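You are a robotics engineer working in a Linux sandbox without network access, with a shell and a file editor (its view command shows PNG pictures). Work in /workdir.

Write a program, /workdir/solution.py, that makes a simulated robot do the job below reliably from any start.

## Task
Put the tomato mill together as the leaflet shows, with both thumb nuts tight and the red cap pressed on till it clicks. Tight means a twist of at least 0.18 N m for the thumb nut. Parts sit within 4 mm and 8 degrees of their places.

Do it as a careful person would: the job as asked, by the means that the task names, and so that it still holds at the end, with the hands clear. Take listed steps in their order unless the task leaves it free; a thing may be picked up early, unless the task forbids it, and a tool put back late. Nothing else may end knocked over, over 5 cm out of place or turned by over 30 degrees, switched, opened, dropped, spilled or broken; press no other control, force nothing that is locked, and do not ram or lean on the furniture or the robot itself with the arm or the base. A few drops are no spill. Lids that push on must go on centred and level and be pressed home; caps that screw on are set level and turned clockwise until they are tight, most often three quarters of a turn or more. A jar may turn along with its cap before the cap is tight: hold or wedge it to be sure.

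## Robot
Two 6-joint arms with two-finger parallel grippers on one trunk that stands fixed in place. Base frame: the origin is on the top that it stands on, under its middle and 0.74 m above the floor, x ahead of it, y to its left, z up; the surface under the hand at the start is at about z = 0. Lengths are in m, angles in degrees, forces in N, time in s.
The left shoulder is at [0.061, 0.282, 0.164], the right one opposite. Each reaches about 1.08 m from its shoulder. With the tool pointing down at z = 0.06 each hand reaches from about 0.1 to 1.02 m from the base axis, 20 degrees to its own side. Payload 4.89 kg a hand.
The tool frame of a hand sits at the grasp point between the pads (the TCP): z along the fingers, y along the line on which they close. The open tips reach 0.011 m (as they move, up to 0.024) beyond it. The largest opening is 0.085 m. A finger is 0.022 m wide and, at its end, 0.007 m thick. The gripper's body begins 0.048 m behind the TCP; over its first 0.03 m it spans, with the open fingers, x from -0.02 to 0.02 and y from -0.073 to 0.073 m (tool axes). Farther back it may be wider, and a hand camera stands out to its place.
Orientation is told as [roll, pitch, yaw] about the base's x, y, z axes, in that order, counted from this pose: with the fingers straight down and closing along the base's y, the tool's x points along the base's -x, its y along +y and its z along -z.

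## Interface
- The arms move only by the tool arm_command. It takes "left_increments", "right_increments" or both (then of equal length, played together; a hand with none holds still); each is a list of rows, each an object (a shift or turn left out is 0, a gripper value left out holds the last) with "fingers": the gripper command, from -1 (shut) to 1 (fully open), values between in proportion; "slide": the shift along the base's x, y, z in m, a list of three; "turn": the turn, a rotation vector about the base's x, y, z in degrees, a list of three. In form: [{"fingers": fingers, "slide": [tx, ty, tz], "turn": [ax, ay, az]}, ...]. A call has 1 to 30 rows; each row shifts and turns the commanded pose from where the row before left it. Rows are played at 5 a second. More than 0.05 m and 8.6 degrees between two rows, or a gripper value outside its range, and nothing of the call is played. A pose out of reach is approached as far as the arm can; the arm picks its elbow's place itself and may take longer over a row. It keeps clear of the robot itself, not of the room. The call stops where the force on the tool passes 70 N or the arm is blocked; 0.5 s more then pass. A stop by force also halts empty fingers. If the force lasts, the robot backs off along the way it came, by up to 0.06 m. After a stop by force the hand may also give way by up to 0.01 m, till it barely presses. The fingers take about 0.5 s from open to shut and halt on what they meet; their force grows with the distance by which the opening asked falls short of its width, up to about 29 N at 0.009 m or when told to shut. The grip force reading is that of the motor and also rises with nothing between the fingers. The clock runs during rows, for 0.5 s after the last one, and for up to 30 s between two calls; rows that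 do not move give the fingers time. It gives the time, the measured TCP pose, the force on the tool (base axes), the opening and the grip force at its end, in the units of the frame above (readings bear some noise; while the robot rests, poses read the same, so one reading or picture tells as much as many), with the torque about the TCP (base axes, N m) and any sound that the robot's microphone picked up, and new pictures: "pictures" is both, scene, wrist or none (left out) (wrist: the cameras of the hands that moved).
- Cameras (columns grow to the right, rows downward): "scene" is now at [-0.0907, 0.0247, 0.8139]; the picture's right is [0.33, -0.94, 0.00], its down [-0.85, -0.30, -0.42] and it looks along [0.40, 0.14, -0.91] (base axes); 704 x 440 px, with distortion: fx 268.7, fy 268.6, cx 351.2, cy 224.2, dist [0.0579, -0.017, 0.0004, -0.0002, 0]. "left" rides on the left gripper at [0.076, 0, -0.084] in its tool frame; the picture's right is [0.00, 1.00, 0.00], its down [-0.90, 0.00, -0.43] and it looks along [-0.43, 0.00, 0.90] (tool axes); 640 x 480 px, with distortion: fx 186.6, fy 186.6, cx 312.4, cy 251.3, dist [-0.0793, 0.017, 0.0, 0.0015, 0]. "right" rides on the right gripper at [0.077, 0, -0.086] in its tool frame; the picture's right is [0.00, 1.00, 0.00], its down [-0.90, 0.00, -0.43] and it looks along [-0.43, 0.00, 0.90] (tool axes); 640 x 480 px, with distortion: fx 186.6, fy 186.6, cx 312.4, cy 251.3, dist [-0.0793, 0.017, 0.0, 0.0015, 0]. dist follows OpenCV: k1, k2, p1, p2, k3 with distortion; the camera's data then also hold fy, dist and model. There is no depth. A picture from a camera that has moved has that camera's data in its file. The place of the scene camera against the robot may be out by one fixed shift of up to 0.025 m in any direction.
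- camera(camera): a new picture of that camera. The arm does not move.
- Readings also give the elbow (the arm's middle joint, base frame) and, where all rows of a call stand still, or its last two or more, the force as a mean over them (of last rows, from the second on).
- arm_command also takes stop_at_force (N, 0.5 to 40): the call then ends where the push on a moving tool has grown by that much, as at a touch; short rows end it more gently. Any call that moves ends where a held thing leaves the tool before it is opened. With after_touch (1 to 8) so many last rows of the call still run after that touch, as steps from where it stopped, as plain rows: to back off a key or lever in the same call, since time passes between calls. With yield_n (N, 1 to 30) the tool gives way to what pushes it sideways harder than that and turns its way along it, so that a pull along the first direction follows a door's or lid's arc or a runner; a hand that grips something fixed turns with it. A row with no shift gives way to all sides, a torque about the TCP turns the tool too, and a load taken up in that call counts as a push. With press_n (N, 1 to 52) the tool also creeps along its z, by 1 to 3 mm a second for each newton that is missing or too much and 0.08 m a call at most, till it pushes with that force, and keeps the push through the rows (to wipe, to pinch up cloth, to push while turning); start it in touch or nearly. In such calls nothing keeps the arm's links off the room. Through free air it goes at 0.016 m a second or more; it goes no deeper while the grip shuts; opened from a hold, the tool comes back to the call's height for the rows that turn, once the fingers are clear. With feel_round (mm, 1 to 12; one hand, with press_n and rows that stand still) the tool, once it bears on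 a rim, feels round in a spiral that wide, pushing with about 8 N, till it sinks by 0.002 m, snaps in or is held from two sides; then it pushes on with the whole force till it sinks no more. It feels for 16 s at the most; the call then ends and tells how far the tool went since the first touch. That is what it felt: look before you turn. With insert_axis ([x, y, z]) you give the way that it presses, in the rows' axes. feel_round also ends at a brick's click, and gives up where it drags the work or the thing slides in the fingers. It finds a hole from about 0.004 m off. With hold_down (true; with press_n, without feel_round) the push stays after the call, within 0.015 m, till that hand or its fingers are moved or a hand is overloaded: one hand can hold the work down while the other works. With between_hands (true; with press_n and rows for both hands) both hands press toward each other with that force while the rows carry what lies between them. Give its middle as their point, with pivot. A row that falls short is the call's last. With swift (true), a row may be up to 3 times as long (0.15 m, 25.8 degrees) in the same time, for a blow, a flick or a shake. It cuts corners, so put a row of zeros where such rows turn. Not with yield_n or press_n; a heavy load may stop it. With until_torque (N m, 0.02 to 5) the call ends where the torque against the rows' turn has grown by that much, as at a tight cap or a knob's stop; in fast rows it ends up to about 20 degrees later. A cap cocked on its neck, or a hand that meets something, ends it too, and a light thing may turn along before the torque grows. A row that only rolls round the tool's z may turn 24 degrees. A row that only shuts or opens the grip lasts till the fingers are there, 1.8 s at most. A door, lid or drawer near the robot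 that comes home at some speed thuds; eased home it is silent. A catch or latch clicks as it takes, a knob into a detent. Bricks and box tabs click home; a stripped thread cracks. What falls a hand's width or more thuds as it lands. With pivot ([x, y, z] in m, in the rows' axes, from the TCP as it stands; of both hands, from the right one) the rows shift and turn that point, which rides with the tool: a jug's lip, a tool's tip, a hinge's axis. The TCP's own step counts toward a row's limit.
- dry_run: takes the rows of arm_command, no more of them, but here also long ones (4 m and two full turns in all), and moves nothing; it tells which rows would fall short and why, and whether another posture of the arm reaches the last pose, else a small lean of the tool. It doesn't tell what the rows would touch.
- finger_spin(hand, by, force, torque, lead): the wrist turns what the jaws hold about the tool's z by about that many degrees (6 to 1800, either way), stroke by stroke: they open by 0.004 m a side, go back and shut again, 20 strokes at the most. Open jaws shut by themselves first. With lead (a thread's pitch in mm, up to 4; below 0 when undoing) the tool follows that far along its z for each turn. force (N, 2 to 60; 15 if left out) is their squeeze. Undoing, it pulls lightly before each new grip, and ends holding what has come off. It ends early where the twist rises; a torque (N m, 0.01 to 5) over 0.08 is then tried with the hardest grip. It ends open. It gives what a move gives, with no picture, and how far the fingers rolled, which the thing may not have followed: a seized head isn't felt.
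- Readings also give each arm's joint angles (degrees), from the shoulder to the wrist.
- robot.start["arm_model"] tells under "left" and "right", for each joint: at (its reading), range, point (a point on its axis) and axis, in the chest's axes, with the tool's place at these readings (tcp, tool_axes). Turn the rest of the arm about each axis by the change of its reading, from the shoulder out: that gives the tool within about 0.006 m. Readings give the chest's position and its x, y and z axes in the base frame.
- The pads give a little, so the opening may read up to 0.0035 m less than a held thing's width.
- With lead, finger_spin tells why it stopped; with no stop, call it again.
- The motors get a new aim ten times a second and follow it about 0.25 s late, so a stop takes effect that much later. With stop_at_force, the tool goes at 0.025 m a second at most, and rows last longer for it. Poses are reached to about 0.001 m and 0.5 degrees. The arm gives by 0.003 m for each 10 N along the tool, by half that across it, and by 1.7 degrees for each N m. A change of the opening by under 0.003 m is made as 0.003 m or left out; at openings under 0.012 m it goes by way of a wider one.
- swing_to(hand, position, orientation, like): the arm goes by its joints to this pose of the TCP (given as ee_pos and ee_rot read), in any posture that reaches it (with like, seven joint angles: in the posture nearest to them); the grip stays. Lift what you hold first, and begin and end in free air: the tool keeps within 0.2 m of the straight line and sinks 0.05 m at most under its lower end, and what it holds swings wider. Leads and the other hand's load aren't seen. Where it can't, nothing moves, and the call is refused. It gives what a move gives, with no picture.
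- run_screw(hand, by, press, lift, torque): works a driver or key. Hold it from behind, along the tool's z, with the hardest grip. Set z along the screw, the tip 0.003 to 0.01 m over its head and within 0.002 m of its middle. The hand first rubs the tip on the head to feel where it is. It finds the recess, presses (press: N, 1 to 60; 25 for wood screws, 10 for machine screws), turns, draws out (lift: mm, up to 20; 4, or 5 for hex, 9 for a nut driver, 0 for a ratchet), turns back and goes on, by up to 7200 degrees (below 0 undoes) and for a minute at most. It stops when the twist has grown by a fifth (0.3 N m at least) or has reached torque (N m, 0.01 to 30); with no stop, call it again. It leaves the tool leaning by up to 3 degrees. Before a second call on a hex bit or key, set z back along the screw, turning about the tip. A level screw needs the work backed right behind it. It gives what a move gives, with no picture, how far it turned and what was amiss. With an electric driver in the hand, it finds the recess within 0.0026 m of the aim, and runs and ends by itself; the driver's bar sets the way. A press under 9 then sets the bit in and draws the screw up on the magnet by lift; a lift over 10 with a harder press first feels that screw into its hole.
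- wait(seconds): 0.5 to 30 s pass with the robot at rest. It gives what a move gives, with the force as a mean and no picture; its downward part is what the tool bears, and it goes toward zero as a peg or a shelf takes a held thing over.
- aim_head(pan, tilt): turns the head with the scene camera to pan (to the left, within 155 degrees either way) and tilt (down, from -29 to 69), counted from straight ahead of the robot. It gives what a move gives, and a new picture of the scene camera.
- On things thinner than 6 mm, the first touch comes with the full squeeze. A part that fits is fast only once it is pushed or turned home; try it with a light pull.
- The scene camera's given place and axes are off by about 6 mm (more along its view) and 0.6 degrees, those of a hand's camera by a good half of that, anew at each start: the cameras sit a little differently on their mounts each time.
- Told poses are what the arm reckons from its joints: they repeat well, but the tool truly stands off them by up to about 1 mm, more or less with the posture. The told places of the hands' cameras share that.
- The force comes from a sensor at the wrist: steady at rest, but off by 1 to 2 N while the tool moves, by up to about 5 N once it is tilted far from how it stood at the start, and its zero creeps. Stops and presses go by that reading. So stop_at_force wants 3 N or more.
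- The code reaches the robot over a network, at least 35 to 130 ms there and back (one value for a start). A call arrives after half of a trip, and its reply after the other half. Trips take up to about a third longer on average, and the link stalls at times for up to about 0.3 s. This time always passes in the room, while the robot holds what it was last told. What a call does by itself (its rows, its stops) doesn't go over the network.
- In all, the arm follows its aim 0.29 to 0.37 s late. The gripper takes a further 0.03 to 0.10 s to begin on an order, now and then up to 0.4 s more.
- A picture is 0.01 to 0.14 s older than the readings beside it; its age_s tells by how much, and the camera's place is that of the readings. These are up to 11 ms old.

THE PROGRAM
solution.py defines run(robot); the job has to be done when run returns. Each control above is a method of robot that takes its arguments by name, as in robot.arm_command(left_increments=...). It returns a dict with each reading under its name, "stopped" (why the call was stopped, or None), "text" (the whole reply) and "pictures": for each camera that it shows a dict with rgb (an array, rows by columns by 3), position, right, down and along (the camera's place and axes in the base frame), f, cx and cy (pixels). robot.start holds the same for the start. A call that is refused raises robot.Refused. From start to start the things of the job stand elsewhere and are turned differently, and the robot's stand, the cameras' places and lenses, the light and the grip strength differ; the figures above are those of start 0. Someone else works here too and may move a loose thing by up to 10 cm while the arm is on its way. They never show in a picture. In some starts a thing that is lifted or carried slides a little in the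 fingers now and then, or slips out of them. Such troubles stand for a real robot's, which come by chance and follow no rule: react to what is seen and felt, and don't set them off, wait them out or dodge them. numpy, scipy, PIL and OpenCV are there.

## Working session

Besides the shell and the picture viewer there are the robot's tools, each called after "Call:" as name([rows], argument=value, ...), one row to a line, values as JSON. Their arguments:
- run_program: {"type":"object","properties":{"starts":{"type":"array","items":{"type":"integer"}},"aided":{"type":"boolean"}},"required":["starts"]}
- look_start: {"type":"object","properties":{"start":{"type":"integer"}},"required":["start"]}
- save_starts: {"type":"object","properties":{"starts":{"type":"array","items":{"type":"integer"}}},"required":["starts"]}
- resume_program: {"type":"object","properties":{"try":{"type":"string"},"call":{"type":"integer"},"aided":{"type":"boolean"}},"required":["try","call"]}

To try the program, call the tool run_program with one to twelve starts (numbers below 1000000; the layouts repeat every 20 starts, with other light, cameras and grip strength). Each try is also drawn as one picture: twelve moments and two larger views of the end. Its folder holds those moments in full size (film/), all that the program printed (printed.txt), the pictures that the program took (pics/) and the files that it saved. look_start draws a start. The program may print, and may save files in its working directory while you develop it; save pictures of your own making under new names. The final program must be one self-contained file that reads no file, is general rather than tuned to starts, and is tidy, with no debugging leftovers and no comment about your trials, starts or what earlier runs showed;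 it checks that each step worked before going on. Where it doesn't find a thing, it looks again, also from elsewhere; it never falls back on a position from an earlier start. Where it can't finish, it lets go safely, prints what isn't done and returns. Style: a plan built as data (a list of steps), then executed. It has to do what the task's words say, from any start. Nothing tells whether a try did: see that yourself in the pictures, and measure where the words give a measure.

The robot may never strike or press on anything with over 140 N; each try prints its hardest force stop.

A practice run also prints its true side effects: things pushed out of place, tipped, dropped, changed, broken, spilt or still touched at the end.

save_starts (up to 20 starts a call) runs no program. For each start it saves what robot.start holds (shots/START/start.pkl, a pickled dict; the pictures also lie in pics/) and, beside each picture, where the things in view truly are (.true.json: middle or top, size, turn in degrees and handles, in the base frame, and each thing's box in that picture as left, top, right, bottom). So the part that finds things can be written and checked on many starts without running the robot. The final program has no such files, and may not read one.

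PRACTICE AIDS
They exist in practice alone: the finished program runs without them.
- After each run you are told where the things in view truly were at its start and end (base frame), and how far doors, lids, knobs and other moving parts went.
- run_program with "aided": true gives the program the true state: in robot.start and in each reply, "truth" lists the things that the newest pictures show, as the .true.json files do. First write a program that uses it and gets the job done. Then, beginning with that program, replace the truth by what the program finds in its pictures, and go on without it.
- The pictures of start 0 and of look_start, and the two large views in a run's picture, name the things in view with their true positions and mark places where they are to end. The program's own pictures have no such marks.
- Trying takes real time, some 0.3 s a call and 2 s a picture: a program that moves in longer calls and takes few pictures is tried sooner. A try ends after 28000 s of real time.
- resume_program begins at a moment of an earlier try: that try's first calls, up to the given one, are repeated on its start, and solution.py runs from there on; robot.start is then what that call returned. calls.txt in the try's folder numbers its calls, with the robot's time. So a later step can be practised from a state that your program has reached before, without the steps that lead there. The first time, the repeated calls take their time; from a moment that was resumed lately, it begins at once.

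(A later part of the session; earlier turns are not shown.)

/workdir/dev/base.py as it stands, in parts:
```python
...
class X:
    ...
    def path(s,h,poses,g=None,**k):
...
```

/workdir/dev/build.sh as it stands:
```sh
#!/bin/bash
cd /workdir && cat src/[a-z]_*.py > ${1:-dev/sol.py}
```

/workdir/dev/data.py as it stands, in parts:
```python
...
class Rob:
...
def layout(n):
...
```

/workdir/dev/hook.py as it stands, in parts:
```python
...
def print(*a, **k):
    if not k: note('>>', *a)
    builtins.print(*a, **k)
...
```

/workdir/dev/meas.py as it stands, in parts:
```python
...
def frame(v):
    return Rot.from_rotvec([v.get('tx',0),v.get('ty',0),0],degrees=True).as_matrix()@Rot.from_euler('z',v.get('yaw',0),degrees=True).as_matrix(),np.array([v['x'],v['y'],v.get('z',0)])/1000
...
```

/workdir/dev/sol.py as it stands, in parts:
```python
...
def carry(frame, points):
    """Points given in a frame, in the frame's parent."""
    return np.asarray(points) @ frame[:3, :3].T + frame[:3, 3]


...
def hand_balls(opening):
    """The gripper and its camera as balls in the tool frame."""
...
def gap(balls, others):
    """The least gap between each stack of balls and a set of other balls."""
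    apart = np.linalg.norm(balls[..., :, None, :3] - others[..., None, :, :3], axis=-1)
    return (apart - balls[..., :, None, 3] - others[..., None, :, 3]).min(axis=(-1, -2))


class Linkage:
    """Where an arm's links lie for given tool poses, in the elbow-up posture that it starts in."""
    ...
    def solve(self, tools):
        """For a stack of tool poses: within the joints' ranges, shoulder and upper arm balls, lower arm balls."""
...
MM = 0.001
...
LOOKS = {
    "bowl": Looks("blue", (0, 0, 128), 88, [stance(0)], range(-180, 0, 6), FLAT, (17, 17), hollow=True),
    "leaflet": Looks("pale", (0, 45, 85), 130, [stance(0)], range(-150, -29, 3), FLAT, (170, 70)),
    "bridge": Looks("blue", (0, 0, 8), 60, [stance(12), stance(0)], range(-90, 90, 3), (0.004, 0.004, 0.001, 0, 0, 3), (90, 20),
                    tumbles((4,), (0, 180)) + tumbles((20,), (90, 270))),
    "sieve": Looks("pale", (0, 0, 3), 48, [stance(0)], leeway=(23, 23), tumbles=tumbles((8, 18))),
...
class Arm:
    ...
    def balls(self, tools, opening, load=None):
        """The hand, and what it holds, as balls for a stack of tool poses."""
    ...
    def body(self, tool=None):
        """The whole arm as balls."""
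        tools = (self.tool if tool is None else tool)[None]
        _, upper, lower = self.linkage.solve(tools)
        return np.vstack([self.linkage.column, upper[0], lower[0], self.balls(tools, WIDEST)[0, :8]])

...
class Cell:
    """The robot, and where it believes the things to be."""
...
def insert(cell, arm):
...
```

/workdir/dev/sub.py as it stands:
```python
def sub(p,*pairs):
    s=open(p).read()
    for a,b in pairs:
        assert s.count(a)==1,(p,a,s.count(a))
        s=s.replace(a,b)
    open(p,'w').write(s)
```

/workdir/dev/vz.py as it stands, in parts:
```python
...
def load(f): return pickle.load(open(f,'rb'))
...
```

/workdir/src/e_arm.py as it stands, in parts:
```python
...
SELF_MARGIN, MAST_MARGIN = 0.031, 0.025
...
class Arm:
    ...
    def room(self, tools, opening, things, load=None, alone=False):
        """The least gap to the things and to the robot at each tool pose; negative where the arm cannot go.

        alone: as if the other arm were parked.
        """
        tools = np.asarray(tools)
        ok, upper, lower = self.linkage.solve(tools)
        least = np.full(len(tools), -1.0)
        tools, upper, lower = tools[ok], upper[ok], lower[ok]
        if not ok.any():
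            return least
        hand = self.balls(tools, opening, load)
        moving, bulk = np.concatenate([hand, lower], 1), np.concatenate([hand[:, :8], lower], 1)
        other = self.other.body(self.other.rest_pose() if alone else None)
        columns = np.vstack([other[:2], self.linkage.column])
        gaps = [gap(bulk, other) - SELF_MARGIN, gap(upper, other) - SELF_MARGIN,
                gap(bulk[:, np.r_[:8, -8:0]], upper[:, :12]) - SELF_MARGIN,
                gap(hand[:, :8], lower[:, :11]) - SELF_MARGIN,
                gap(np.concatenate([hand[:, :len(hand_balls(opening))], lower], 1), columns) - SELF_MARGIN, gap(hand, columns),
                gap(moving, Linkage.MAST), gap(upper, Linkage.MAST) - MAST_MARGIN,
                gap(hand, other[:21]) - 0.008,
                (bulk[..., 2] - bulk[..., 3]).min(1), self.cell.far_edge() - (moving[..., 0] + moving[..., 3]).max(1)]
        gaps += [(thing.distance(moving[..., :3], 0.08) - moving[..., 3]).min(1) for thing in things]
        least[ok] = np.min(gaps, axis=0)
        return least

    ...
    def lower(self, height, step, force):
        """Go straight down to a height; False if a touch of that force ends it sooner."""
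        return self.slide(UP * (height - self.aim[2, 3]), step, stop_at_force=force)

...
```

```bash
cd /workdir; cat src/g_take.py
```

```text
# ---------------------------------------------------------------- taking hold of a part

@dataclass
class Part:
    """A part and its seat in the bowl's frame, in mm.

    entry: from how far over its seat it may touch; clear: the height at which it passes over the mill;
    yaws: the turns in which it fits; guide: the height at which it meets the paddle's shaft, if that guides it.
    """
    name: str
    seat: tuple
    entry: float
    clear: float = 180
    yaws: tuple = range(0, 360, 15)
    guide: float = None

    @property
    def kind(self):
        return kind_of(self.name)


@dataclass
class Grip:
    """In mm: where the pads take a part, how far the tips pass that place, and the part's width there.

    turns: the lines on which the fingers may close; leans: how far they may lean if the part is to be seated so.
    """
    at: tuple
    depth: float
    width: float
    turns: range = range(0, 360, 15)
    leans: float = 27


ACROSS = range(0, 360, 180)
GRIPS = {"sieve": [Grip((0, 0, 12), 7, 22)],
         "paddle": [Grip((0, 0, 54), 14, 12.7)],
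         "spring": [Grip((0, 0, 21), 10, 20.4)],
         "bridge": [Grip((x, 0, 4), 7, 26, ACROSS) for x in (0, -22, 22)],
         "nut": [Grip((0, 0, 10.5), 6, 23.8, leans=0)],
         "crank": [Grip((0, 0, 6), 4.5, 24, ACROSS, 18), Grip((68, 0, 28), 10, 24.6, leans=-1)],
         "cap": [Grip((0, 0, 8), 5.5, 21.6)]}
LEANS = range(-171, 181, 9)
LEAST_LEAN, MOST_LEAN, PUT_DOWN_TILTS = -63, 36, (18, 90, 180)
FINGER_ROOM, STEEP_ENOUGH = 0.02, -np.cos(np.radians(65))


@dataclass
class Grasp:
    """A way to take a part: the tool's pose at the part, and the pose from which it comes in.

    turn and lean are told against the part; depth is how far the tips pass the grip's place.
    """
    grip: Grip
    turn: float
    lean: float
    tool: np.ndarray
    above: np.ndarray
    depth: float
    fallen: bool
    arm: Arm = None
    cost: float = 0.0

    @property
    def fit_to_seat(self):
        return not self.fallen and abs(self.lean) <= self.grip.leans

    @property
    def tilt(self):
        """The least tilt with which the part can be put down from this grasp."""
        return max(self.lean - MOST_LEAN, LEAST_LEAN - self.lean, 0)

    @property
    def awkwardness(self):
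        slant = tilt_of(self.tool @ pose(axes=FINGERS_DOWN))
        return np.hypot(self.lean, slant) / 17 + self.tilt / 12 + 3 * np.searchsorted(PUT_DOWN_TILTS, self.tilt)

    def near(self, other, distance, angle):
        return (np.linalg.norm((self.tool - other.tool)[:3, 3]) < distance
                and np.linalg.norm(turn_between(self.tool, other.tool)) < angle)


def lay_grasp(thing, grip, turn, lean):
    """The grasp as deep as the grip asks, but with the tips' lowest corner off the table."""
    pads = thing.frame @ pose(np.multiply(grip.at, MM), tool_axes(turn, lean))
    along, slant, fallen = pads[:3, 2], np.degrees(np.arcsin(-pads[2, 0])), not as_laid_out(thing)
    pads = shifted(pads, pads[:3, 0] * -0.006 * np.clip((slant + (lean if abs(lean) < 90 else slant)) / 54, -1, 1))
    corners = carry(pads, [(x, y * (grip.width * MM / 2 + 0.017), 0) for x in (-0.011, 0.011) for y in (-1, 1)])
    depth, floor = grip.depth * MM, thing.lowest + 0.002 if fallen and thing.lowest > 0.006 else 0.0015
    if not fallen:
        depth = (carry(inverse(thing.frame), corners)[:, 2].min() - grip.at[2] * MM + depth) / np.cos(np.radians(lean))
    depth = min(depth, (corners[:, 2].min() - floor) / max(-along[2], 0.1))
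    tool = shifted(pads, along * (depth - tip_reach(grip.width * MM)))
    cloud = carry(inverse(pads), carry(thing.frame, thing.shape.cloud))
    nearest = cloud[np.abs(cloud[:, 0]) < 0.04, 2].min()
    back = max(depth + 0.024 - nearest, (0.08 - tool[2, 3]) / max(-along[2], 0.6))
    return Grasp(grip, turn, lean, tool, shifted(tool, -along * back), depth, fallen)


def strain(arm, tools):
    """A price for turning the wrist far from its middle."""
    return np.array([abs(wrap(yaw_of(tool @ pose(axes=FINGERS_DOWN)) - arm.linkage.bearing(tool[:3, 3]))) for tool in tools]) / 180


def best_seat(cell, arm, part, held, grip):
    """The roomiest tool pose that seats the part, held so; None if there is none."""
    bowl = cell.things["bowl"].frame
    tools = np.array([bowl @ pose(np.multiply(part.seat, MM), spin(UP, yaw)) @ inverse(held) for yaw in part.yaws])
    tools = tools[strain(arm, tools) < 0.86]
    if not len(tools):
        return None
    room = np.min([arm.room([raised(tool, rise) for tool in tools], grip.width * MM + 0.012, cell.obstacles(part.name), alone=True)
                   for rise in (0, 0.1)], axis=0)
    best = np.argmin(strain(arm, tools) + 2 * np.maximum(1 - room / 0.01, 0) + 9 * (room < 0.0005))
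    return tools[best] if room[best] >= 0.0005 else None


def grasps(cell, thing, others, leans):
    """The clear ways to take hold of a part, the cheapest first; those like a way that failed cost more."""
    found = []
    for rank, grip in enumerate(GRIPS[thing.kind]):
        options = [lay_grasp(thing, grip, turn, lean) for turn in grip.turns for lean in leans
                   if thing.frame[2, :3] @ tool_axes(turn, lean)[:, 2] < STEEP_ENOUGH]
        options = [option for option in options if option.depth > 0.001 and abs(option.tool[2, 1]) < 0.4]
        tools, opening = np.array([option.tool for option in options]), grip.width * MM + FINGER_ROOM
        for arm in cell.arms.values() if options else ():
            room = np.min([arm.room(stack, opening, others, alone=True) for stack in
                           (tools, [option.above for option in options], [raised(tool, 0.04) for tool in tools])], axis=0)
            hand = arm.balls(tools, opening)
            clear = (room > 0.002) & ((thing.distance(hand[..., :3]) - hand[..., 3]).min(1) > 0.0005)
            costs = strain(arm, tools) + 4 * np.maximum(1 - room / 0.02, 0) + 1.5 * arm.parked + (rank > 0)
            for option, cost in zip(compress(options, clear), costs[clear]):
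                cost += sum(1 + 3 * option.near(failed, 0.03, 40) for failed in cell.failed_grasps if failed.arm is arm)
                found.append(replace(option, arm=arm, cost=cost + option.awkwardness))
    return sorted(found, key=lambda grasp: grasp.cost)


def seatable(cell, part, thing, options):
    """The first of the grasps with which the part can go straight to its seat."""
    for grasp in [option for option in options if option.fit_to_seat][:25]:
        if best_seat(cell, grasp.arm, part, inverse(grasp.tool) @ thing.frame, grasp.grip) is not None:
            return grasp
    return None


def choose_grasp(cell, part):
    thing = cell.things[part.name]
    options = grasps(cell, thing, cell.obstacles(part.name), LEANS)
    if not options:
        cell.lose(part.name)
        raise Trouble(f"no hand can take the {part.name}")
    direct = seatable(cell, part, thing, options)
    return direct if direct and direct.cost < options[0].cost + 6 else options[0]


def approach(cell, part):
    """Bring an open hand over the part and look at it closely. Gives the grasp that fits what it sees."""
    for _ in range(4):
        planned = choose_grasp(cell, part)
        cell.failed_grasps.append(planned)
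        planned.arm.go(planned.above, planned.grip.width * MM + FINGER_ROOM)
        thing = cell.recheck([planned.arm.look()], part.name)
        grasp = replace(lay_grasp(thing, planned.grip, planned.turn, planned.lean), arm=planned.arm)
        if grasp.near(planned, 0.008, 8):
            return grasp
        cell.failed_grasps.pop()
    raise Trouble(f"the {part.name} does not keep still")


def pick(cell, part):
    """Take the part up. Gives the arm that holds it."""
    grasp = approach(cell, part)
    arm, thing = grasp.arm, cell.things[part.name]
    arm.settle(grasp.above, 1)
    cell.lose(part.name)
    if not arm.slide((grasp.tool - arm.tool)[:3, 3], 0.005, stop_at_force=5):
        raise Trouble(f"the fingers met something at the {part.name}")
    arm.settle(grasp.tool, 1)
    arm.fingers(0)
    if not -0.004 < arm.read("opening") - grasp.grip.width * MM < 0.002:
        raise Trouble(f"the {part.name} is not between the fingers")
    held = inverse(arm.tool) @ thing.frame
    off_centre = carry(held, np.multiply(grasp.grip.at, MM))[1]
    arm.load, arm.part, arm.grasp = Thing(thing.kind, shifted(held, (0, -off_centre, 0))), part, grasp
    cell.failed_grasps.pop()
    if not arm.slide(UP * 0.04, 0.015):
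        raise Trouble(f"the {part.name} did not come up")
    return arm


def let_go(cell, arm):
    cell.things[arm.part.name] = arm.held
    arm.load = None
    arm.fingers(arm.grasp.grip.width * MM + 0.012)


def promising(cell, part, thing):
    """Whether a part that lies so can be seated with the next grasp, or else be turned a quarter further upright."""
    if as_laid_out(thing):
        return seatable(cell, part, thing, grasps(cell, thing, cell.obstacles(), (0,)))
    return any(grasp.tilt < tilt_of(thing.frame) - 80 for grasp in grasps(cell, thing, cell.obstacles(), LEANS)[:1])


def ways_to_put_down(cell, arm):
    """Tool poses that put the held part on a free patch of the table, the most upright first, each with the part's tilt."""
    part, grasp = arm.part, arm.grasp
    places = np.array([(x, y, 0) for x in np.arange(0.2, 0.56, 0.04) for y in np.arange(-0.4, 0.41, 0.04)])
    free = np.min([thing.distance(places + UP * z, 1) for thing in cell.obstacles() for z in (0.01, 0.12)], axis=0)
    price = np.linalg.norm(places - arm.tool[:3, 3], axis=1) * 0.1 - np.minimum(free - arm.load.shape.extent, 0.08)
    upright = min(LOOKS[part.kind].stances, key=lambda lie: lie[2, 3])
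    for tilt, place in product((0, *PUT_DOWN_TILTS), places[np.argsort(price)][:60]):
        lie = resting(part.kind, np.copysign(tilt, grasp.lean), grasp.turn) if tilt else upright
        frames = np.array([pose(place, spin(UP, yaw)) for yaw in range(0, 360, 30)])
        tools = frames @ lie @ inverse(arm.load.frame)
        clear = (arm.room(tools, WIDEST, cell.obstacles(), arm.load) >= 0.012) & (tools[:, 2, 2] < STEEP_ENOUGH)
        for k in np.argsort(strain(arm, tools)):
            if clear[k] and promising(cell, part, Thing(part.kind, frames[k] @ (lie if tilt > 45 else upright))):
                yield tools[k], tilt


def set_down(cell, arm):
    """Put the held part on the table for a better grasp. Unless it was upright all along, it has to be looked for anew."""
    for tool, tilt in islice(ways_to_put_down(cell, arm), 40):
        with suppress(NoWay):
            arm.go(raised(tool, 0.03))
            arm.slide(-UP * 0.05, 0.002, stop_at_force=3)
            let_go(cell, arm)
            arm.slide(-arm.aim[:3, 2] * 0.05)
            if tilt or arm.grasp.fallen:
                cell.lose(arm.part.name)
            return
    raise Trouble(f"there is no free place for the {arm.part.name}")


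def fetch(cell, part):
    """Get the part into a hand, held so that it can go to its seat. Gives that arm."""
    for _ in range(5):
        if part.name not in cell.things:
            cell.search(part.name)
        arm = pick(cell, part)
        if arm.grasp.fit_to_seat and best_seat(cell, arm, part, arm.load.frame, arm.grasp.grip) is not None:
            return arm
        set_down(cell, arm)
    raise Trouble(f"the {part.name} cannot be taken the right way")
```

```bash
cd /workdir; cat src/h_seat.py src/i_plan.py; cat dev/hook.py
```

```text
# ---------------------------------------------------------------- putting a part on its seat

SHAFT_PLAY = (0.0015, 0.0015, 0.0003, 1, 1, 4)
HOME_WITHIN = 2.5
# Level shifts in mm by which a part that catches is tried again, the nearest first.
PECKS = sorted(((x, y, 0) for x in range(-2, 3) for y in range(-2, 3) if 0 < abs(x) + abs(y) <= 2), key=np.linalg.norm)


def weigh_up(cell, arm):
    """A picture in which the held part's pose in the fingers is found anew."""
    view, kind = arm.look(), arm.load.kind
    pads = view.tool @ pose(carry(arm.load.frame, np.multiply(arm.grasp.grip.at, MM)))
    turnable, large = len(LOOKS[kind].yaws) > 1, arm.load.shape.extent > 0.035
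    spread = (0.002, 0.001, 0.002 if large else 0.0007, 0, 1.5 * turnable, 2 * turnable)
    view.load = fit([view], view.load, spread, cell.obstacles(), about=pads)[0]
    arm.load = Thing(kind, inverse(view.tool) @ view.load.frame)
    return view


def measure(cell, arm, views):
    """Look at the held part and at its seat. Gives the tool's pose with the part home."""
    part = arm.part
    views.append(weigh_up(cell, arm))
    cell.locate_mill(views)
    seat = cell.things["bowl"].frame @ pose(np.multiply(part.seat, MM))
    if part.guide:
        paddle = cell.things["paddle"] = fit(views, cell.things["paddle"], SHAFT_PLAY, cell.obstacles("paddle"))[0]
        axis, foot = paddle.frame[:3, 2], paddle.frame[:3, 3]
        seat[:2, 3] = (foot + axis * (part.guide * MM - foot[2]) / axis[2])[:2]
        seat[:3, :3] = spin(UP, yaw_of(paddle.frame))
    now = yaw_of(views[-1].load.frame) - yaw_of(seat)
    yaw = now if len(part.yaws) > 2 else min(part.yaws, key=lambda yaw: abs(wrap(yaw - now)))
    return seat @ pose(axes=spin(UP, yaw)) @ inverse(arm.load.frame)


def line_up(cell, arm):
    """Bring the held part over its seat, looking from the side and then from close above. Gives the tool's pose at home."""
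    part, views = arm.part, []
    home = best_seat(cell, arm, part, arm.load.frame, arm.grasp.grip)
    if home is None:
        raise Trouble(f"the {part.name} cannot be seated as it is held")
    clear = raised(home, (part.clear - part.seat[2]) * MM)
    arm.go(shifted(clear, clear[:3, 1] * 0.035))
    home = measure(cell, arm, views)
    arm.move([raised(home, clear[2, 3] - home[2, 3])])
    if not arm.lower(home[2, 3] + part.entry * MM + 0.006, 0.005, 5):
        raise Trouble(f"the {part.name} met something over its seat")
    home = measure(cell, arm, views)
    arm.settle(raised(home, part.entry * MM + 0.002))
    return home


def sink(arm, home):
    """Lower the held part till it bears; if it catches, press it lightly. Gives how many mm it is short of home."""
    for pressed in (False, True):
        if pressed:
            arm.press(-UP, press_n=8)
        arm.lower(home[2, 3] - 0.004, 0.0015, 4)
        short = (arm.tool[2, 3] - home[2, 3]) / MM
        if short < HOME_WITHIN:
            break
    return short


def let_down(arm, home):
    """Lower the held part onto its seat; where it catches, lift it and try a little aside. True once it is home."""
    level = np.inf
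    for _ in range(20):
        before, short = arm.tool, sink(arm, home)
        if short < HOME_WITHIN:
            return True
        if short < level - 2:
            level, centre, shifts = short, raised(before, arm.tool[2, 3] + 0.002 - before[2, 3]), list(PECKS)
        if not shifts or short > arm.part.entry + 3:
            return False
        arm.slide(UP * 0.002)
        arm.settle(shifted(centre, np.multiply(shifts.pop(0), MM)), 1)
    return False


def insert(cell, arm):
    for _ in range(2):
        cell.heard = ""
        home = line_up(cell, arm)
        if let_down(arm, home):
            return
        arm.slide(UP * (home[2, 3] + arm.part.entry * MM + 0.012 - arm.aim[2, 3]), 0.004)
    raise Trouble(f"the {arm.part.name} does not go home")


def turn_true(cell, arm):
    """Turn the held part about its axis till it points along the bridge; the paddle goes round with it."""
    held = arm.aim @ arm.load.frame
    turn = pose(axes=spin(UP, wrap(yaw_of(cell.things["bowl"].frame) - yaw_of(held))))
    arm.move([held @ turn @ inverse(arm.load.frame)])
    cell.things["paddle"].frame = cell.things["paddle"].frame @ turn


def withdraw(arm):
    arm.slide(UP * max(0.225 - arm.aim[2, 3], 0.03), 0.02)


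def on_seat(cell, part, views, height):
    """Whether the views show the part on its seat at a height in mm; if so, its pose is noted."""
    cell.locate_mill(views)
    seat = cell.things["bowl"].frame @ pose(np.multiply((*part.seat[:2], height), MM))
    rocking = 3 * (len(LOOKS[part.kind].yaws) > 1)
    thing = home_in(views, Thing(part.kind, seat), cell.obstacles(part.name), (0.0015, 0.0015, 0, rocking, rocking, rocking), 0.003)
    there = thing.merit > 0.33 and np.linalg.norm((thing.frame - seat)[:3, 3]) < 0.005 and tilt_of(thing.frame) < 8
    if there:
        cell.things[part.name] = thing
    return there


def confirm(cell, arm, part, height):
    """Draw the hand up and see that the part is on its seat, if need be from other sides."""
    withdraw(arm)
    arm.fingers(WIDEST)
    with suppress(Trouble):
        if on_seat(cell, part, [arm.look()], height):
            return True
    return on_seat(cell, part, cell.look_round(cell.things["bowl"].middle), height)


def seat_part(cell, part):
    arm = fetch(cell, part)
    insert(cell, arm)
    if part.guide and len(part.yaws) == 1:
        turn_true(cell, arm)
    let_go(cell, arm)
    if not confirm(cell, arm, part, part.seat[2]):
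        cell.lose(part.name)
        raise Trouble(f"the {part.name} is not on its seat")
    cell.fitted.append(part.name)


# ---------------------------------------------------------------- making parts fast

NUT_DOWN, PITCH, NUT_OPENING = 138, 1.0, 0.038
LEAST_TWIST, TIGHT_TWIST, FIRM_TWIST = 0.19, 0.21, 0.28


def reach_over(cell, part, opening):
    """Bring the hand that is out upright over a fitted part. Gives it, and its pose with the tips at the part's foot."""
    arm = cell.by_readiness()[0]
    place = cell.things[part.name].frame[:3, 3] + UP * tip_reach(0.02)
    tools = np.array([pose(place, tool_axes(yaw)) for yaw in range(0, 360, 10)])
    room = arm.room([raised(tool, 0.02) for tool in tools], opening, cell.obstacles(part.name))
    tool = tools[np.argmin(strain(arm, tools) + 2 * np.maximum(1 - room / 0.01, 0))]
    arm.go(raised(tool, 0.045), opening)
    return arm, tool


def tighten(cell, part):
    """Spin the nut down, counting its turns, till it is on the bridge and bears the twist."""
    arm, tool = reach_over(cell, part, NUT_OPENING)
    nut, first = cell.things[part.name], cell.height(part.name)

    def rise():
        return cell.height(part.name) - NUT_DOWN

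    def turn(degrees, torque):
        grip = raised(tool, (NUT_DOWN + max(rise(), 0) + 5.5 - first) * MM)
        arm.move([grip], NUT_OPENING)
        arm.settle(grip, 2)
        reply = arm.command("finger_spin", hand=arm.side, by=degrees, lead=PITCH * np.sign(degrees), torque=torque)
        nut.frame = raised(nut.frame, -np.sign(degrees) * abs(reply["fingers rolled"]) / 360 * PITCH * MM)
        return "twist" in (reply["stopped"] or "")

    for _ in range(7):
        if turn(np.clip(rise() / PITCH * 360 + 60, 90, 800), TIGHT_TWIST if rise() > -0.3 else LEAST_TWIST):
            break
    else:
        nut.frame = raised(nut.frame, max(-rise(), 0) * MM)
        raise Trouble(f"the {part.name} does not come tight")
    if rise() > 1.5:
        turn(-200, FIRM_TWIST)
        raise Trouble(f"the {part.name} binds before it is down")
    turn(30, FIRM_TWIST)
    if not confirm(cell, arm, part, NUT_DOWN):
        raise Trouble(f"the {part.name} is not down on the bridge")


def press_home(cell, part):
    """Press the cap with the shut finger tips, harder and harder, till it clicks."""
    arm, foot = reach_over(cell, part, 0.02)
    top = raised(foot, cell.things[part.name].shape.cloud[:, 2].max())
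    arm.fingers(0)
    arm.move([raised(top, 0.008)])
    arm.settle(raised(top, 0.007), 2)
    if arm.lower(top[2, 3] - 0.006, 0.001, 4):
        raise Trouble(f"the finger tips did not meet the {part.name}")
    for force in (18, 28, 40, 52):
        arm.press(-UP, press_n=force)
        if "snap" in cell.heard:
            break
    arm.slide(UP * 0.006, 0.002)
    if not confirm(cell, arm, part, part.seat[2]) or "snap" not in cell.heard:
        raise Trouble(f"the {part.name} did not click home")


# ---------------------------------------------------------------- the plan

SIEVE = Part("sieve", (0, 0, 70), 9)
PADDLE = Part("paddle", (0, 0, 74.5), 14.5, yaws=(0,))
SPRING = Part("spring", (0, 0, 97.5), 67.5, guide=143)
BRIDGE = Part("bridge", (0, 0, 130), 35, yaws=(0, 180))
FIRST_NUT = Part("first nut", (102, 0, 144), 10)
SECOND_NUT = Part("second nut", (-102, 0, 144), 10)
CRANK = Part("crank", (0, 0, 143.2), 22, yaws=(0,), guide=155)
CAP = Part("cap", (0, 0, 156), 9, clear=198, guide=162)
PARTS = (SIEVE, PADDLE, SPRING, BRIDGE, FIRST_NUT, SECOND_NUT, CRANK, CAP)


def look_over_table(cell, parts):
    cell.survey([part.name for part in parts])


def stand_clear(cell, parts):
    """Take the hands away, after a last look at the parts that show."""
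    views = cell.look_round(cell.things["bowl"].middle)
    astray = [part.name for part in parts if not on_seat(cell, part, views, cell.height(part.name))]
    for arm in cell.arms.values():
        arm.park()
    if astray:
        raise Trouble("not seen in place: " + ", ".join(astray))


@dataclass
class Step:
    words: str
    action: Callable
    subject: object
    tries: int = 8


PLAN = [Step("look over the table", look_over_table, PARTS, 3),
        Step("lay the sieve plate in the bowl", seat_part, SIEVE),
        Step("stand the paddle in the sieve plate", seat_part, PADDLE),
        Step("put the spring over the shaft", seat_part, SPRING),
        Step("lay the bridge over the shaft and the studs", seat_part, BRIDGE),
        Step("put the first thumb nut on its stud", seat_part, FIRST_NUT),
        Step("tighten the first thumb nut", tighten, FIRST_NUT, 3),
        Step("put the second thumb nut on its stud", seat_part, SECOND_NUT),
        Step("tighten the second thumb nut", tighten, SECOND_NUT, 3),
        Step("put the crank on the shaft", seat_part, CRANK),
        Step("put the cap on the shaft", seat_part, CAP),
        Step("press the cap till it clicks", press_home, CAP, 3),
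        Step("look the mill over and stand clear", stand_clear, (BRIDGE, FIRST_NUT, SECOND_NUT, CRANK, CAP), 1)]


def recover(cell):
    """Get the hands empty and up in the clear, and the mill in sight."""
    for arm in cell.arms.values():
        if arm.load:
            arm.slide(UP * 0.03, 0.01)
        elif not arm.parked and arm.aim[2, 3] < 0.22:
            arm.fingers(min(arm.read("opening") + 0.012, WIDEST))
            withdraw(arm)
    if cell.mill_in_doubt:
        cell.locate_mill(cell.look_round(cell.things["bowl"].middle))
    for arm in cell.arms.values():
        if arm.load:
            set_down(cell, arm)


def carry_out(cell, step):
    """Do a step, trying again after trouble. True once it is done."""
    cell.failed_grasps = []
    for attempt in range(step.tries):
        try:
            if attempt:
                recover(cell)
            step.action(cell, step.subject)
            return True
        except Trouble as trouble:
            print(f"Trouble in '{step.words}': {trouble}.")
    return False


def let_go_safely(cell):
    """Leave the hands empty and clear; a part with no free place is lowered onto what lies under it."""
    with suppress(Trouble):
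        recover(cell)
    for arm in cell.arms.values():
        with suppress(Trouble):
            if arm.load:
                arm.lower(0.02, 0.004, 3)
                let_go(cell, arm)
            if not arm.parked:
                withdraw(arm)


def run(robot):
    cell = Cell(robot)
    for number, step in enumerate(PLAN):
        if not carry_out(cell, step):
            let_go_safely(cell)
            print("Not done: " + "; ".join(left.words for left in PLAN[number:]) + ".")
            return
    print("The tomato mill is put together.")


# ---- development only
import pickle, time, os, glob, sys
np.set_printoptions(precision=2, suppress=True, linewidth=200)
_N = dict(calls=0, pics=0)
import builtins
def note(*a):
    with open('trace.txt', 'a') as f: builtins.print(*a, file=f)
def print(*a, **k):
    if not k: note('>>', *a)
    builtins.print(*a, **k)
_call, _look = Cell.call, Arm.look
def _state(cell):
    return dict(things={n: (t.kind, t.frame.copy(), t.merit) for n, t in cell.things.items()}, fitted=list(cell.fitted), last={n: (t.kind, t.frame.copy()) for n, t in cell.last_seen.items()},
                arms={s: dict(aim=a.aim, mount=a.mount, parked=a.parked, load=(a.load.kind, a.load.frame) if a.load else None, part=a.part and a.part.name, grasp=a.grasp and (vars(a.grasp.grip), a.grasp.turn, a.grasp.lean, a.grasp.tool, a.grasp.above, a.grasp.depth, a.grasp.fallen)) for s, a in cell.arms.items()})
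def _restore(cell, st):
    cell.things = {n: Thing(k, f) for n, (k, f, m) in st['things'].items()}; cell.fitted = st['fitted']; cell.last_seen = {n: Thing(*x) for n, x in st.get('last', {}).items()}
    for s, a in cell.arms.items():
        d = st['arms'][s]; a.aim, a.mount, a.parked = d['aim'], d['mount'], d['parked']; a.load = Thing(*d['load']) if d['load'] else None; a.part = {p.name: p for p in PARTS}.get(d.get('part')); a.grasp = d['grasp'] and Grasp(Grip(**d['grasp'][0]), *(d['grasp'][1:] + (0.005, False))[:6], a)
def call(self, name, **k):
    pickle.dump(_state(self), open('st%04d.pkl' % _N['calls'], 'wb'))
    r = _call(self, name, **k); _N['calls'] += 1; self.last = r
    if 'left_ee_pos' in r:
        for sd, a in self.arms.items():
            if sd + '_increments' in k or k.get('hand') == sd:
                rows = k.get(sd + '_increments', []); T = a.tool
                print(_N['calls'], '%.1f' % r['clock'], sd[0], len(rows), 'd', np.sum([x.get('slide', [0, 0, 0]) for x in rows], 0) * 1000, np.sum([x.get('turn', [0, 0, 0]) for x in rows], 0), 'at', T[:3, 3] * 1000, r[sd + '_ee_rot'], 'F', r[sd + '_wrist_force'], 'M', r[sd + '_moment'], 'op %.1f' % (r[sd + '_opening'] * 1000), {x: y for x, y in k.items() if 'incr' not in x}, file=open('log.txt', 'a'))
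    if r['stopped'] or 'out of reach' in r['text'] or 'heard' in r or name not in ('arm_command', 'camera') or 'press_n' in k:
        lines = [l for l in r['text'].split('\n') if not l.startswith(('left_', 'right_', 'chest', 'head p', 'clock', 'picture', 'left joints', 'right joints'))]
        note('   [%d t=%.0f] %s' % (_N['calls'], self.reply['clock'], ' / '.join(lines).replace('the force on the tool changed by as much as was asked','touch').split('; the commanded')[0][:300]))
    return r
def look(self):
    v = _look(self); r = self.cell.last
    pickle.dump(dict(pic=r['pictures'][self.side], cam=self.side, read={k: x for k, x in self.cell.reply.items() if k not in ('pictures', 'truth')},
                     truth=r.get('truth'), state=_state(self.cell)), open('s%04d.pkl' % _N['calls'], 'wb'))
    return v
Cell.call, Arm.look = call, look
def _trace(owner, name, after=None):
    f = getattr(owner, name) if not isinstance(owner, dict) else owner[name]
    def g(*a, **k):
        r = f(*a, **k)
        note('[%d] %s' % (_N['calls'], after(r, *a)))
        return r
    setattr(owner, name, g) if not isinstance(owner, dict) else owner.__setitem__(name, g)
def _d(f): return '%s yaw %.2f tilt %.1f' % (f[:3, 3] * 1000, yaw_of(f), tilt_of(f))
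_trace(Cell, 'recheck', lambda r, c, v, n: 'recheck %s %s m%.2f' % (n, _d(r.frame), r.merit))
_trace(Cell, 'survey', lambda r, c, n: 'survey cpu %.0f ' % time.process_time() + '; '.join('%s %s m%.2f' % (n, np.round(t.frame[:3, 3] * 1000), t.merit) for n, t in c.things.items()))
_trace(globals(), 'choose_grasp', lambda g, c, s: 'grasp %s %s %s turn %d lean %d cost %.1f' % (s.name, g.arm.side, g.grip.at, g.turn, g.lean, g.cost) + ' slant %.0f depth %.1f' % (np.degrees(np.arcsin(-g.tool[2, 0])), g.depth * 1000) + ' FALLEN' * g.fallen)
_trace(globals(), 'pick', lambda a, c, s: 'picked %s opening %.1f t=%.0f held %s' % (s.name, a.read('opening') * 1000, c.reply['clock'], _d(pose(axes=FINGERS_DOWN) @ a.load.frame)))
_trace(globals(), 'measure', lambda h, c, a, v: 'measure held %s m%.2f | bowl %s m%.2f%s' % (_d(pose(axes=FINGERS_DOWN) @ a.load.frame), merit(v[-1:], Thing(a.load.kind, v[-1].load.frame), c.obstacles()), _d(c.things['bowl'].frame), c.things['bowl'].merit, ' | onto ' + _d(inverse(c.things['bowl'].frame) @ c.things['paddle'].frame) if a.part.guide else ''))
_trace(globals(), 'sink', lambda r, a, h: 'sink %s short %.1f off %s F %s' % (a.part.name, r, (a.tool - h)[:2, 3] * 1000, a.read('wrist_force')))
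_trace(globals(), 'let_down', lambda r, a, h: 'let_down %s off %s' % (r, (a.tool - h)[:3, 3] * 1000))
_home_in = home_in
def home_in(*a, **k):
    _N['thing'] = _home_in(*a, **k); return _N['thing']
_trace(globals(), 'on_seat', lambda r, c, s, v, h: 'on_seat %s %s views %d %s m%.2f bowl m%.2f t=%.0f' % (s.name, r, len(v), _d(inverse(c.things['bowl'].frame) @ _N['thing'].frame), _N['thing'].merit, c.things['bowl'].merit, c.reply['clock']))
_trace(Cell, 'search', lambda r, c, n: 'search %s %s m%.2f' % (n, _d(c.things[n].frame), c.things[n].merit))
_trace(globals(), 'set_down', lambda r, c, a: 'set_down %s %s tool tilt %.0f' % (a.part.name, _d((c.things.get(a.part.name) or c.last_seen[a.part.name]).frame), tilt_of(a.tool @ pose(axes=FINGERS_DOWN))))
_trace(globals(), 'find_fallen', lambda r, v, k, t, p: 'fallen? %s at %s views %d -> %s' % (k, p * 1000, len(v), r and '%s m%.2f' % (_d(r.frame), r.merit)))
def resume(robot, folder, n):
    cell = Cell.__new__(Cell)
    st0 = pickle.load(open('/workdir/shots/0/start.pkl', 'rb'))
    robot.start = {**st0, **robot.start} if 'arm_model' not in robot.start else robot.start
    cell.__init__(robot); _restore(cell, pickle.load(open('/workdir/runs/%s/st%04d.pkl' % (folder, n), 'rb'))); _N['calls'] = n
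    return cell
```

```bash
cd /workdir; grep -h -i -E "blocked|robot's body" runs/02[5-9]*/trace.txt | cut -c1-330 | head -20; grep -l -i -E "robot's body" runs/0*/trace.txt; cat dev/t_self.py | head -60
```

```text
   [109 t=303] the right wrist leant on something, up to 83 N / hardest press of base, trunk or arm so far: 83 N / stops so far: 5, the hardest at 70 N / stopped in row 4 (right hand): the arm was blocked (hand on something outside)
   [184 t=401] right hand out of reach, approached as far as the arm can: row 25 (row 25: the arm would meet the robot's body; short by 0.011 m and 3.0 degrees)
   [499 t=1199] stops so far: 1 / stopped in row 7 (right hand): the arm was blocked (arm near the robot's body)
   [508 t=1218] right hand out of reach, approached as far as the arm can: row 24 (row 24: the arm would meet the robot's body; short by 0.017 m and 5.0 degrees) / stops so far: 1
   [517 t=1236] right hand out of reach, approached as far as the arm can: row 24 (row 24: the arm would meet the robot's body; short by 0.015 m and 5.0 degrees) / stops so far: 1
   [526 t=1254] right hand out of reach, approached as far as the arm can: row 24 (row 24: the arm would meet the robot's body; short by 0.015 m and 5.0 degrees) / stops so far: 1
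runs/028_start85/trace.txt
runs/029_start98/trace.txt
from data import *
np.set_printoptions(precision=3,suppress=True,linewidth=200)
c,d=state_cell('/workdir/runs/023_start45/s0056.pkl')
a=c.arms['right'];o=a.other
print(o.tool[:3,3],c.reply['left_joint angles'],c.reply['right_joint angles'],c.reply['right_elbow'],c.reply['left_elbow'])
for z in (0.08,0.06,0.045,0.03):
    t=a.tool.copy();t[2,3]=z
    ok,up,lo=a.linkage.solve(t[None]);hand=a.balls(t[None],0.042);other=o.body()
    allb=np.concatenate([hand[0,:8],lo[0],up[0]])
    D=np.linalg.norm(allb[:,None,:3]-other[None,:,:3],axis=-1)-allb[:,None,3]-other[None,:,3]
    i,j=np.unravel_index(D.argmin(),D.shape);print(z,D.min(),i,j,allb[i],other[j])
    D=np.linalg.norm(hand[0][:,None,:3]-other[None,:,:3],axis=-1)-hand[0][:,None,3]-other[None,:,3]
    i,j=np.unravel_index(D.argmin(),D.shape);print('  hand',D.min(),i,j,hand[0][i],other[j])
    print('  mast',gap(allb[None],Linkage.MAST), a.room(t[None],0.042,[]))
    D=np.linalg.norm(allb[:,None,:3]-Linkage.MAST[None,:,:3],axis=-1)-allb[:,None,3]-Linkage.MAST[None,:,3]
    i,j=np.unravel_index(D.argmin(),D.shape);print('  mast',D.min(),i,j,allb[i],Linkage.MAST[j])
print(other)
```

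```bash
cd /workdir; grep -n -i -E "robot's body" runs/028_start85/trace.txt runs/029_start98/trace.txt | cut -c1-200; grep -E "^(182|183|184|185) " runs/028_start85/log.txt | cut -c1-250;  grep -E "^(497|498|499|500|507|508|509) " runs/029_start98/log.txt | cut -c1-250; cat dev/data.py | head -70
```

```text
runs/028_start85/trace.txt:41:   [184 t=401] right hand out of reach, approached as far as the arm can: row 25 (row 25: the arm would meet the robot's body; short by 0.011 m and 3.0 degrees)
runs/029_start98/trace.txt:131:   [499 t=1199] stops so far: 1 / stopped in row 7 (right hand): the arm was blocked (arm near the robot's body)
runs/029_start98/trace.txt:134:   [508 t=1218] right hand out of reach, approached as far as the arm can: row 24 (row 24: the arm would meet the robot's body; short by 0.017 m and 5.0 degrees) / stops
runs/029_start98/trace.txt:137:   [517 t=1236] right hand out of reach, approached as far as the arm can: row 24 (row 24: the arm would meet the robot's body; short by 0.015 m and 5.0 degrees) / stops
runs/029_start98/trace.txt:140:   [526 t=1254] right hand out of reach, approached as far as the arm can: row 24 (row 24: the arm would meet the robot's body; short by 0.015 m and 5.0 degrees) / stops
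182 394.9 r 15 d [ 40.88 -21.     0.  ] [  0.   0. 100.] at [ 429.9 -230.6  248.9] [-0.1, -0.3, 112.0] F [0.0, 0.4, 0.1] M [-0.07, -0.01, -0.03] op 85.1 {}
184 400.9 r 27 d [-323.43    5.32 -155.14] [   0.      0.   -190.34] at [ 119.1 -216.3  127.4] [0.0, -0.1, -67.7] F [0.3, 0.6, 0.1] M [-0.06, 0.02, 0.02] op 85.1 {}
185 401.7 r 1 d [0. 0. 0.] [0. 0. 0.] at [ 119.2 -216.3  127.6] [0.0, -0.1, -67.6] F [0.3, 0.3, 0.0] M [-0.02, 0.0, 0.01] op 85.1 {}
497 1196.0 r 1 d [0. 0. 0.] [0. 0. 0.] at [ 250.4 -325.8   23.5] [0.2, 53.9, -29.7] F [-0.9, -1.1, 1.2] M [0.06, -0.2, -0.12] op 33.9 {}
498 1197.1 r 2 d [ 35.01 -20.17  29.46] [0. 0. 0.] at [ 285.3 -346.1   53.2] [0.2, 53.8, -29.7] F [-0.8, -0.3, 0.8] M [-0.02, -0.14, -0.03] op 33.9 {}
499 1199.1 r 14 d [-42.05  58.36 197.04] [-46.7  -16.73 -80.64] at [ 271.4 -322.1  168.6] [0.1, 33.3, -60.4] F [-1.2, -1.0, 0.9] M [0.06, -0.14, -0.09] op 85.0 {}
500 1200.0 r 1 d [0. 0. 0.] [0. 0. 0.] at [ 271.8 -322.3  168.4] [0.0, 33.3, -60.3] F [-1.2, -1.3, 1.2] M [0.08, -0.14, -0.1] op 85.0 {}
508 1217.8 r 27 d [ -27.17   77.48 -161.27] [   0.      0.   -194.38] at [ 209.9 -276.6  152.8] [0.0, -0.2, -85.1] F [-0.3, -0.8, 1.3] M [0.11, -0.02, 0.06] op 85.0 {}
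509 1218.7 r 1 d [0. 0. 0.] [0. 0. 0.] at [ 209.9 -276.6  153. ] [0.0, -0.1, -85.0] F [0.0, -0.8, 1.3] M [0.12, 0.02, 0.05] op 85.0 {}
import os;os.environ['OMP_NUM_THREADS']='1'
import sys,time;sys.path.insert(0,'/workdir/dev')
from vz import *
from sol import *
import sol
NAMES={'sieve plate':'sieve','mill paddle':'paddle','coil spring':'spring','mill bridge':'bridge','mill crank':'crank','thumb nut':'nut','crank cap':'cap','mill bowl':'bowl','paddle holder':'paddle holder','bridge holder':'bridge holder','leaflet':'leaflet'}
START=load('/workdir/shots/0/start.pkl')
class FakeCell:
    def __init__(s,read):
        s.reply={**START,**read};s.arms={h:Arm(s,h) for h in('left','right')}
def mkview(d,mount=np.eye(4)):
    c=FakeCell(d['read']);a=c.arms[d['cam']]
    v=View(d['pic'],a.tool,a.read('opening'),np.vstack([a.body()[:-12],a.other.body(),Linkage.MAST]),mount);v.side=d['cam'];v.raw=d['pic']['rgb'];return v
def truth_thing(t):
    k=NAMES[t['name']];c=np.array(t['centre'],float);R=spin(UP,t['yaw']);c[2]=0
    if k=='leaflet': c-=R[:,1]*0.093
    if k=='bridge holder': R=spin(UP,t['yaw']+90)
    if k=='bridge': c[2]=0.012
    if k=='crank': c-=R[:,0]*0.034
    th=Thing(k,pose(c,R));th.t=t;return th
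def run_data(run):
    ds=[load(f) for f in sorted(glob.glob(f'/workdir/runs/{run}/s0*.pkl'))]
    T={}
    for d in ds:
        for t in d['truth'] or []: T[(t['name'],tuple(np.round(t['centre'],2)))]=t
    return [mkview(d) for d in ds if d['cam']!='scene'],[truth_thing(t) for t in T.values()]
def show(v,th,things=(),size=320,margin=12,extra=()):
    e=v.outline(th,things);al=v.project(carry(th.frame,th.shape.cloud))
    al=np.clip(al,0,(640,480));lo=al.min(0)-margin;hi=al.max(0)+margin;c=(lo+hi)/2;k=size/max(hi-lo)
    M=np.array([[-k,0,size/2+k*c[0]],[0,-k,size/2+k*c[1]]])
    im=cv2.warpAffine(np.clip(v.rgb[...,::-1]*190,0,255).astype(np.uint8),M,(size,size),flags=cv2.INTER_CUBIC)
    for t,col in [(th,(0,255,0))]+[(x,(255,0,255)) for x in extra]:
        e=v.outline(t,[o for o in [*things,th,*extra] if o is not t])
        if len(e):
            for u in (v.project(carry(t.frame,e[:,:3]))@M[:,:2].T+M[:,2]): cv2.circle(im,(int(u[0]*16),int(u[1]*16)),14,col,-1,cv2.LINE_AA,4)
    return im
RUNS=['009_start33']+[os.path.basename(p) for p in sorted(glob.glob('/workdir/runs/010_*'))]
def calib(vs,bowl):
    for radii in((10,7,5,3),(3,2,1.5,1.5)):
        bowl,m=fit(vs,bowl,[.02,.02,0,0,0,5],radii=radii,mount=[.005,.005,.005,.6,.6,.6])
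        for v in vs: v.set_mount(inverse(v.told)@v.frame@m)
    return bowl,inverse(vs[0].told)@vs[0].frame
def prepared(run):
    f=f'/workdir/runs/{run}/prep.pkl'
    vs,T=run_data(run);B=[t for t in T if t.kind=='bowl'][0]
    for h in('left','right'):
        w=[v for v in vs if v.side==h];b,m=calib(w[-3:],B)
        for v in w: v.set_mount(m)
    return vs,T
class Rob:
    class Refused(Exception): pass
    def __init__(s): s.start=START
def layout(n):
    T={}
    files=glob.glob(f'/workdir/shots/{n}/pics/*.true.json')
    ts=[t for f in files for t in (lambda d:d if isinstance(d,list) else d.get('things',d))(json.load(open(f)))]
    for f in glob.glob(f'/workdir/runs/010_start{n+20}/s0*.pkl'): ts=ts+(load(f)['truth'] or [])
    for t in ts: T[(t['name'],tuple(np.round(t['centre'],2)))]=t
    things={}
    for t in T.values():
        th=truth_thing(t);name=th.kind
        if name=='nut': name='second nut' if 'first nut' in things else 'first nut'
        if name=='paddle':
            R=spin(UP,t['yaw'])@stance(0,t['tilt'],130)[:3,:3];th.frame=pose(np.array(t['centre'])-R[:,2]*.045,R)
        things[name]=th
    c=Cell(Rob());c.things=things;return c
def state_cell(f):
    d=load(f);st=d.get('state',d);c=Cell(Rob())
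    if 'read' in d: c.reply={**START,**d['read']}
    c.things={n:Thing(k,fr) for n,(k,fr,m) in st['things'].items()};c.fitted=st['fitted']
```

```bash
cd /workdir; dev/build.sh; cat > dev/t_self2.py <<'E'
from data import *
np.set_printoptions(precision=3,suppress=True,linewidth=200)
for run,n in (('028_start85',185),('029_start98',500),('029_start98',509)):
    c=Cell(Rob()); st=load(f'/workdir/runs/{run}/st{n:04d}.pkl')
    a=c.arms['right']; o=a.other
    t=st['arms']['right']['aim']; ot=st['arms']['left']['aim']
    print(run,n,'hub',a.linkage.hub,'tool',t[:3,3],'other',ot[:3,3],st['arms']['left']['parked'])
    ok,up,lo=a.linkage.solve(t[None]);hand=a.balls(t[None],0.085)[0];up,lo=up[0],lo[0]
    groups={'hand':hand[:8],'fingers':hand[8:],'shoulder':up[:4],'upper':up[4:16],'elbow':up[16:],'fore':lo[:11],'w1':lo[11:16],'w2':lo[16:20],'w3':lo[20:],'col':a.linkage.column,'mast':Linkage.MAST,'other':o.body(ot)}
    res=[]
    ks=list(groups)
    for i,x in enumerate(ks):
        for y in ks[i+1:]:
            if x in('col','mast','other'): continue
            res.append((float(gap(groups[x][None],groups[y])[0]),x,y))
    print('  ',[(round(g*1000),x,y) for g,x,y in sorted(res) if 0.0<g<0.09])
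    print('   elbow',up[16,:3],'upper end',up[15,:3])
E
cd dev; python3 t_self2.py
```

```text
028_start85 185 hub [ 0.06  -0.42   0.164] tool [ 0.119 -0.216  0.127] other [-0.425  0.7    0.36 ] True
   [(16, 'w1', 'w3'), (26, 'upper', 'col'), (30, 'fingers', 'shoulder'), (39, 'upper', 'fore'), (39, 'fingers', 'upper'), (46, 'hand', 'w1'), (47, 'fore', 'w2'), (58, 'fingers', 'w3'), (69, 'hand', 'shoulder'), (77, 'hand', 'upper'), (80, 'fore', 'w3')]
   elbow [-0.214 -0.586  0.444] upper end [-0.282 -0.489  0.444]
029_start98 500 hub [ 0.06  -0.42   0.164] tool [ 0.271 -0.322  0.169] other [-0.425  0.7    0.36 ] True
   [(16, 'w1', 'w3'), (26, 'upper', 'col'), (30, 'fingers', 'shoulder'), (39, 'upper', 'fore'), (42, 'fingers', 'upper'), (46, 'hand', 'w1'), (47, 'fore', 'w2'), (58, 'fingers', 'w3'), (76, 'fore', 'w3'), (79, 'hand', 'shoulder')]
   elbow [-0.116 -0.284  0.527] upper end [-0.052 -0.185  0.527]
029_start98 509 hub [ 0.06  -0.42   0.164] tool [ 0.21  -0.277  0.153] other [-0.425  0.7    0.36 ] True
   [(16, 'w1', 'w3'), (26, 'upper', 'col'), (27, 'fingers', 'shoulder'), (35, 'fingers', 'upper'), (39, 'upper', 'fore'), (46, 'hand', 'w1'), (46, 'fore', 'w2'), (58, 'fingers', 'w3'), (71, 'hand', 'shoulder'), (79, 'hand', 'upper'), (80, 'fore', 'w3'), (88, 'fingers', 'col')]
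   elbow [-0.272 -0.422  0.43 ] upper end [-0.28  -0.305  0.43 ]
```

```bash
cd /workdir; cat > /tmp/e.py <<'E'
import sys; sys.path.insert(0,'/workdir/dev')
from sub import sub
sub('src/e_arm.py',
('''        hand = self.balls(tools, opening, load)
        moving, bulk = np.concatenate([hand, lower], 1), np.concatenate([hand[:, :8], lower], 1)
''','''        hand = self.balls(tools, opening, load)
        gripper = hand[:, :len(hand_balls(opening))]
        moving, links, bulk = (np.concatenate([end, lower], 1) for end in (hand, gripper, gripper[:, :8]))
'''),
('''                gap(bulk[:, np.r_[:8, -8:0]], upper[:, :12]) - SELF_MARGIN,
                gap(hand[:, :8], lower[:, :11]) - SELF_MARGIN,
                gap(np.concatenate([hand[:, :len(hand_balls(opening))], lower], 1), columns) - SELF_MARGIN, gap(hand, columns),
''','''                gap(links[:, np.r_[:gripper.shape[1], -8:0]], upper[:, :12]) - SELF_MARGIN, gap(hand, upper[:, :12]),
                gap(gripper[:, :8], lower[:, :11]) - SELF_MARGIN,
                gap(links, columns) - SELF_MARGIN, gap(hand, columns),
'''))
E
python3 /tmp/e.py; dev/build.sh; cat dev/t_plan.py; cat dev/t_find2.py
```

```text
from data import *
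for n in range(20):
    c=layout(n);out=[];t0=time.time();c.arms['right'].parked=True
    for step in PARTS:
        if step.name not in c.things: out.append(step.name+':?');continue
        th=c.things[step.name]
        try:
            g=choose_grasp(c,step);ok=seatable(c,step,th,[g])
            out.append('%s:%s%d%s%s'%(step.kind[:3],g.arm.side[0],g.lean,'' if g.grip is GRIPS[step.kind][0] else '*','' if ok else ' RELAY')+('(%.1f)'%g.cost if g.cost>3 else ''))
            g.arm.parked=False;g.arm.other.parked=True
        except Trouble as e: out.append(step.name+' NONE')
        c.things[step.name]=Thing(step.kind,c.things['bowl'].frame@pose(np.array(step.seat)*MM))
    print(n,'%.1fs'%(time.time()-t0),' '.join(out))
from t_col2 import *
from multiprocessing import Pool
def one(run):
    if run in RUNS: vs,TT=prepared(run)
    else: c,vs,T=survey_data(run);TT=true_things(T)
    known=[];out=[];t00=time.time()
    for k in ['bowl','leaflet']+[p.kind for p in sorted(PARTS,key=lambda p:-SHAPES[p.kind].extent)]+['paddle holder']:
        g=find(vs[:3] if k=='bowl' else vs,k,known);tt=[t for t in TT if t.kind==k]
        if not g: out.append(k[:3]+' NONE');continue
        if not tt: out.append(k[:3]+' ?');continue
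        t=min(tt,key=lambda t:np.linalg.norm(t.middle-g.middle))
        if k=='bowl': known.append(t)
        else: known.append(g)
        e=np.linalg.norm(carry(g.frame,(0,0,.045))-t.t['centre'] if k=='paddle' else (g.frame-t.frame)[:3,3])*1e3
        dy=wrap(yaw_of(g.frame)-yaw_of(t.frame))*(len(LOOKS[k].yaws)>1)
        if k=='bridge': dy=wrap(2*dy)/2
        out.append('%s %s%.0f%s(%.0f)'%(k[:3],'!!' if e>(25 if k in('bowl','leaflet') else 5) or abs(dy)>10 else '',e,'/%.0f'%dy if abs(dy)>3 else '',g.merit*100))
    if os.environ.get('F'):
        out.append('| false')
        for k in [p.kind for p in PARTS if p is not SECOND_NUT]:
            g=find(vs,k,known);out.append('%s %.0f'%(k[:3],g.merit*100) if g else '')
    return run[-2:]+' %2.0fs '%(time.time()-t00)+' '.join(out)
if __name__=='__main__':
    rs=[os.path.basename(p) for a in sys.argv[1:] for p in sorted(glob.glob('/workdir/runs/%s*'%a))]
    with Pool(2) as p:
        for l in p.imap(one,rs): print(l,flush=True)
```

```bash
cd /workdir/dev; cat > t_ext.py <<'E'
from data import *
R=[];B=[];L=[]
for n in range(20):
    c=layout(n);b=c.things['bowl'].frame[:3,3];B.append(b)
    for k,t in c.things.items():
        if k=='leaflet': L.append(carry(t.frame,np.multiply(LOOKS['leaflet'].patch,MM))-b)
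        elif k!='bowl': R.append(t.middle-b)
for X in (R,B,L): print(np.round(np.min(X,0),3),np.round(np.max(X,0),3))
E
python3 t_ext.py
```

```text
[-0.239 -0.475  0.006] [0.297 0.422 0.059]
[ 0.24 -0.05  0.  ] [0.346 0.15  0.   ]
[ 0.249 -0.122  0.085] [0.322 0.118 0.085]
```

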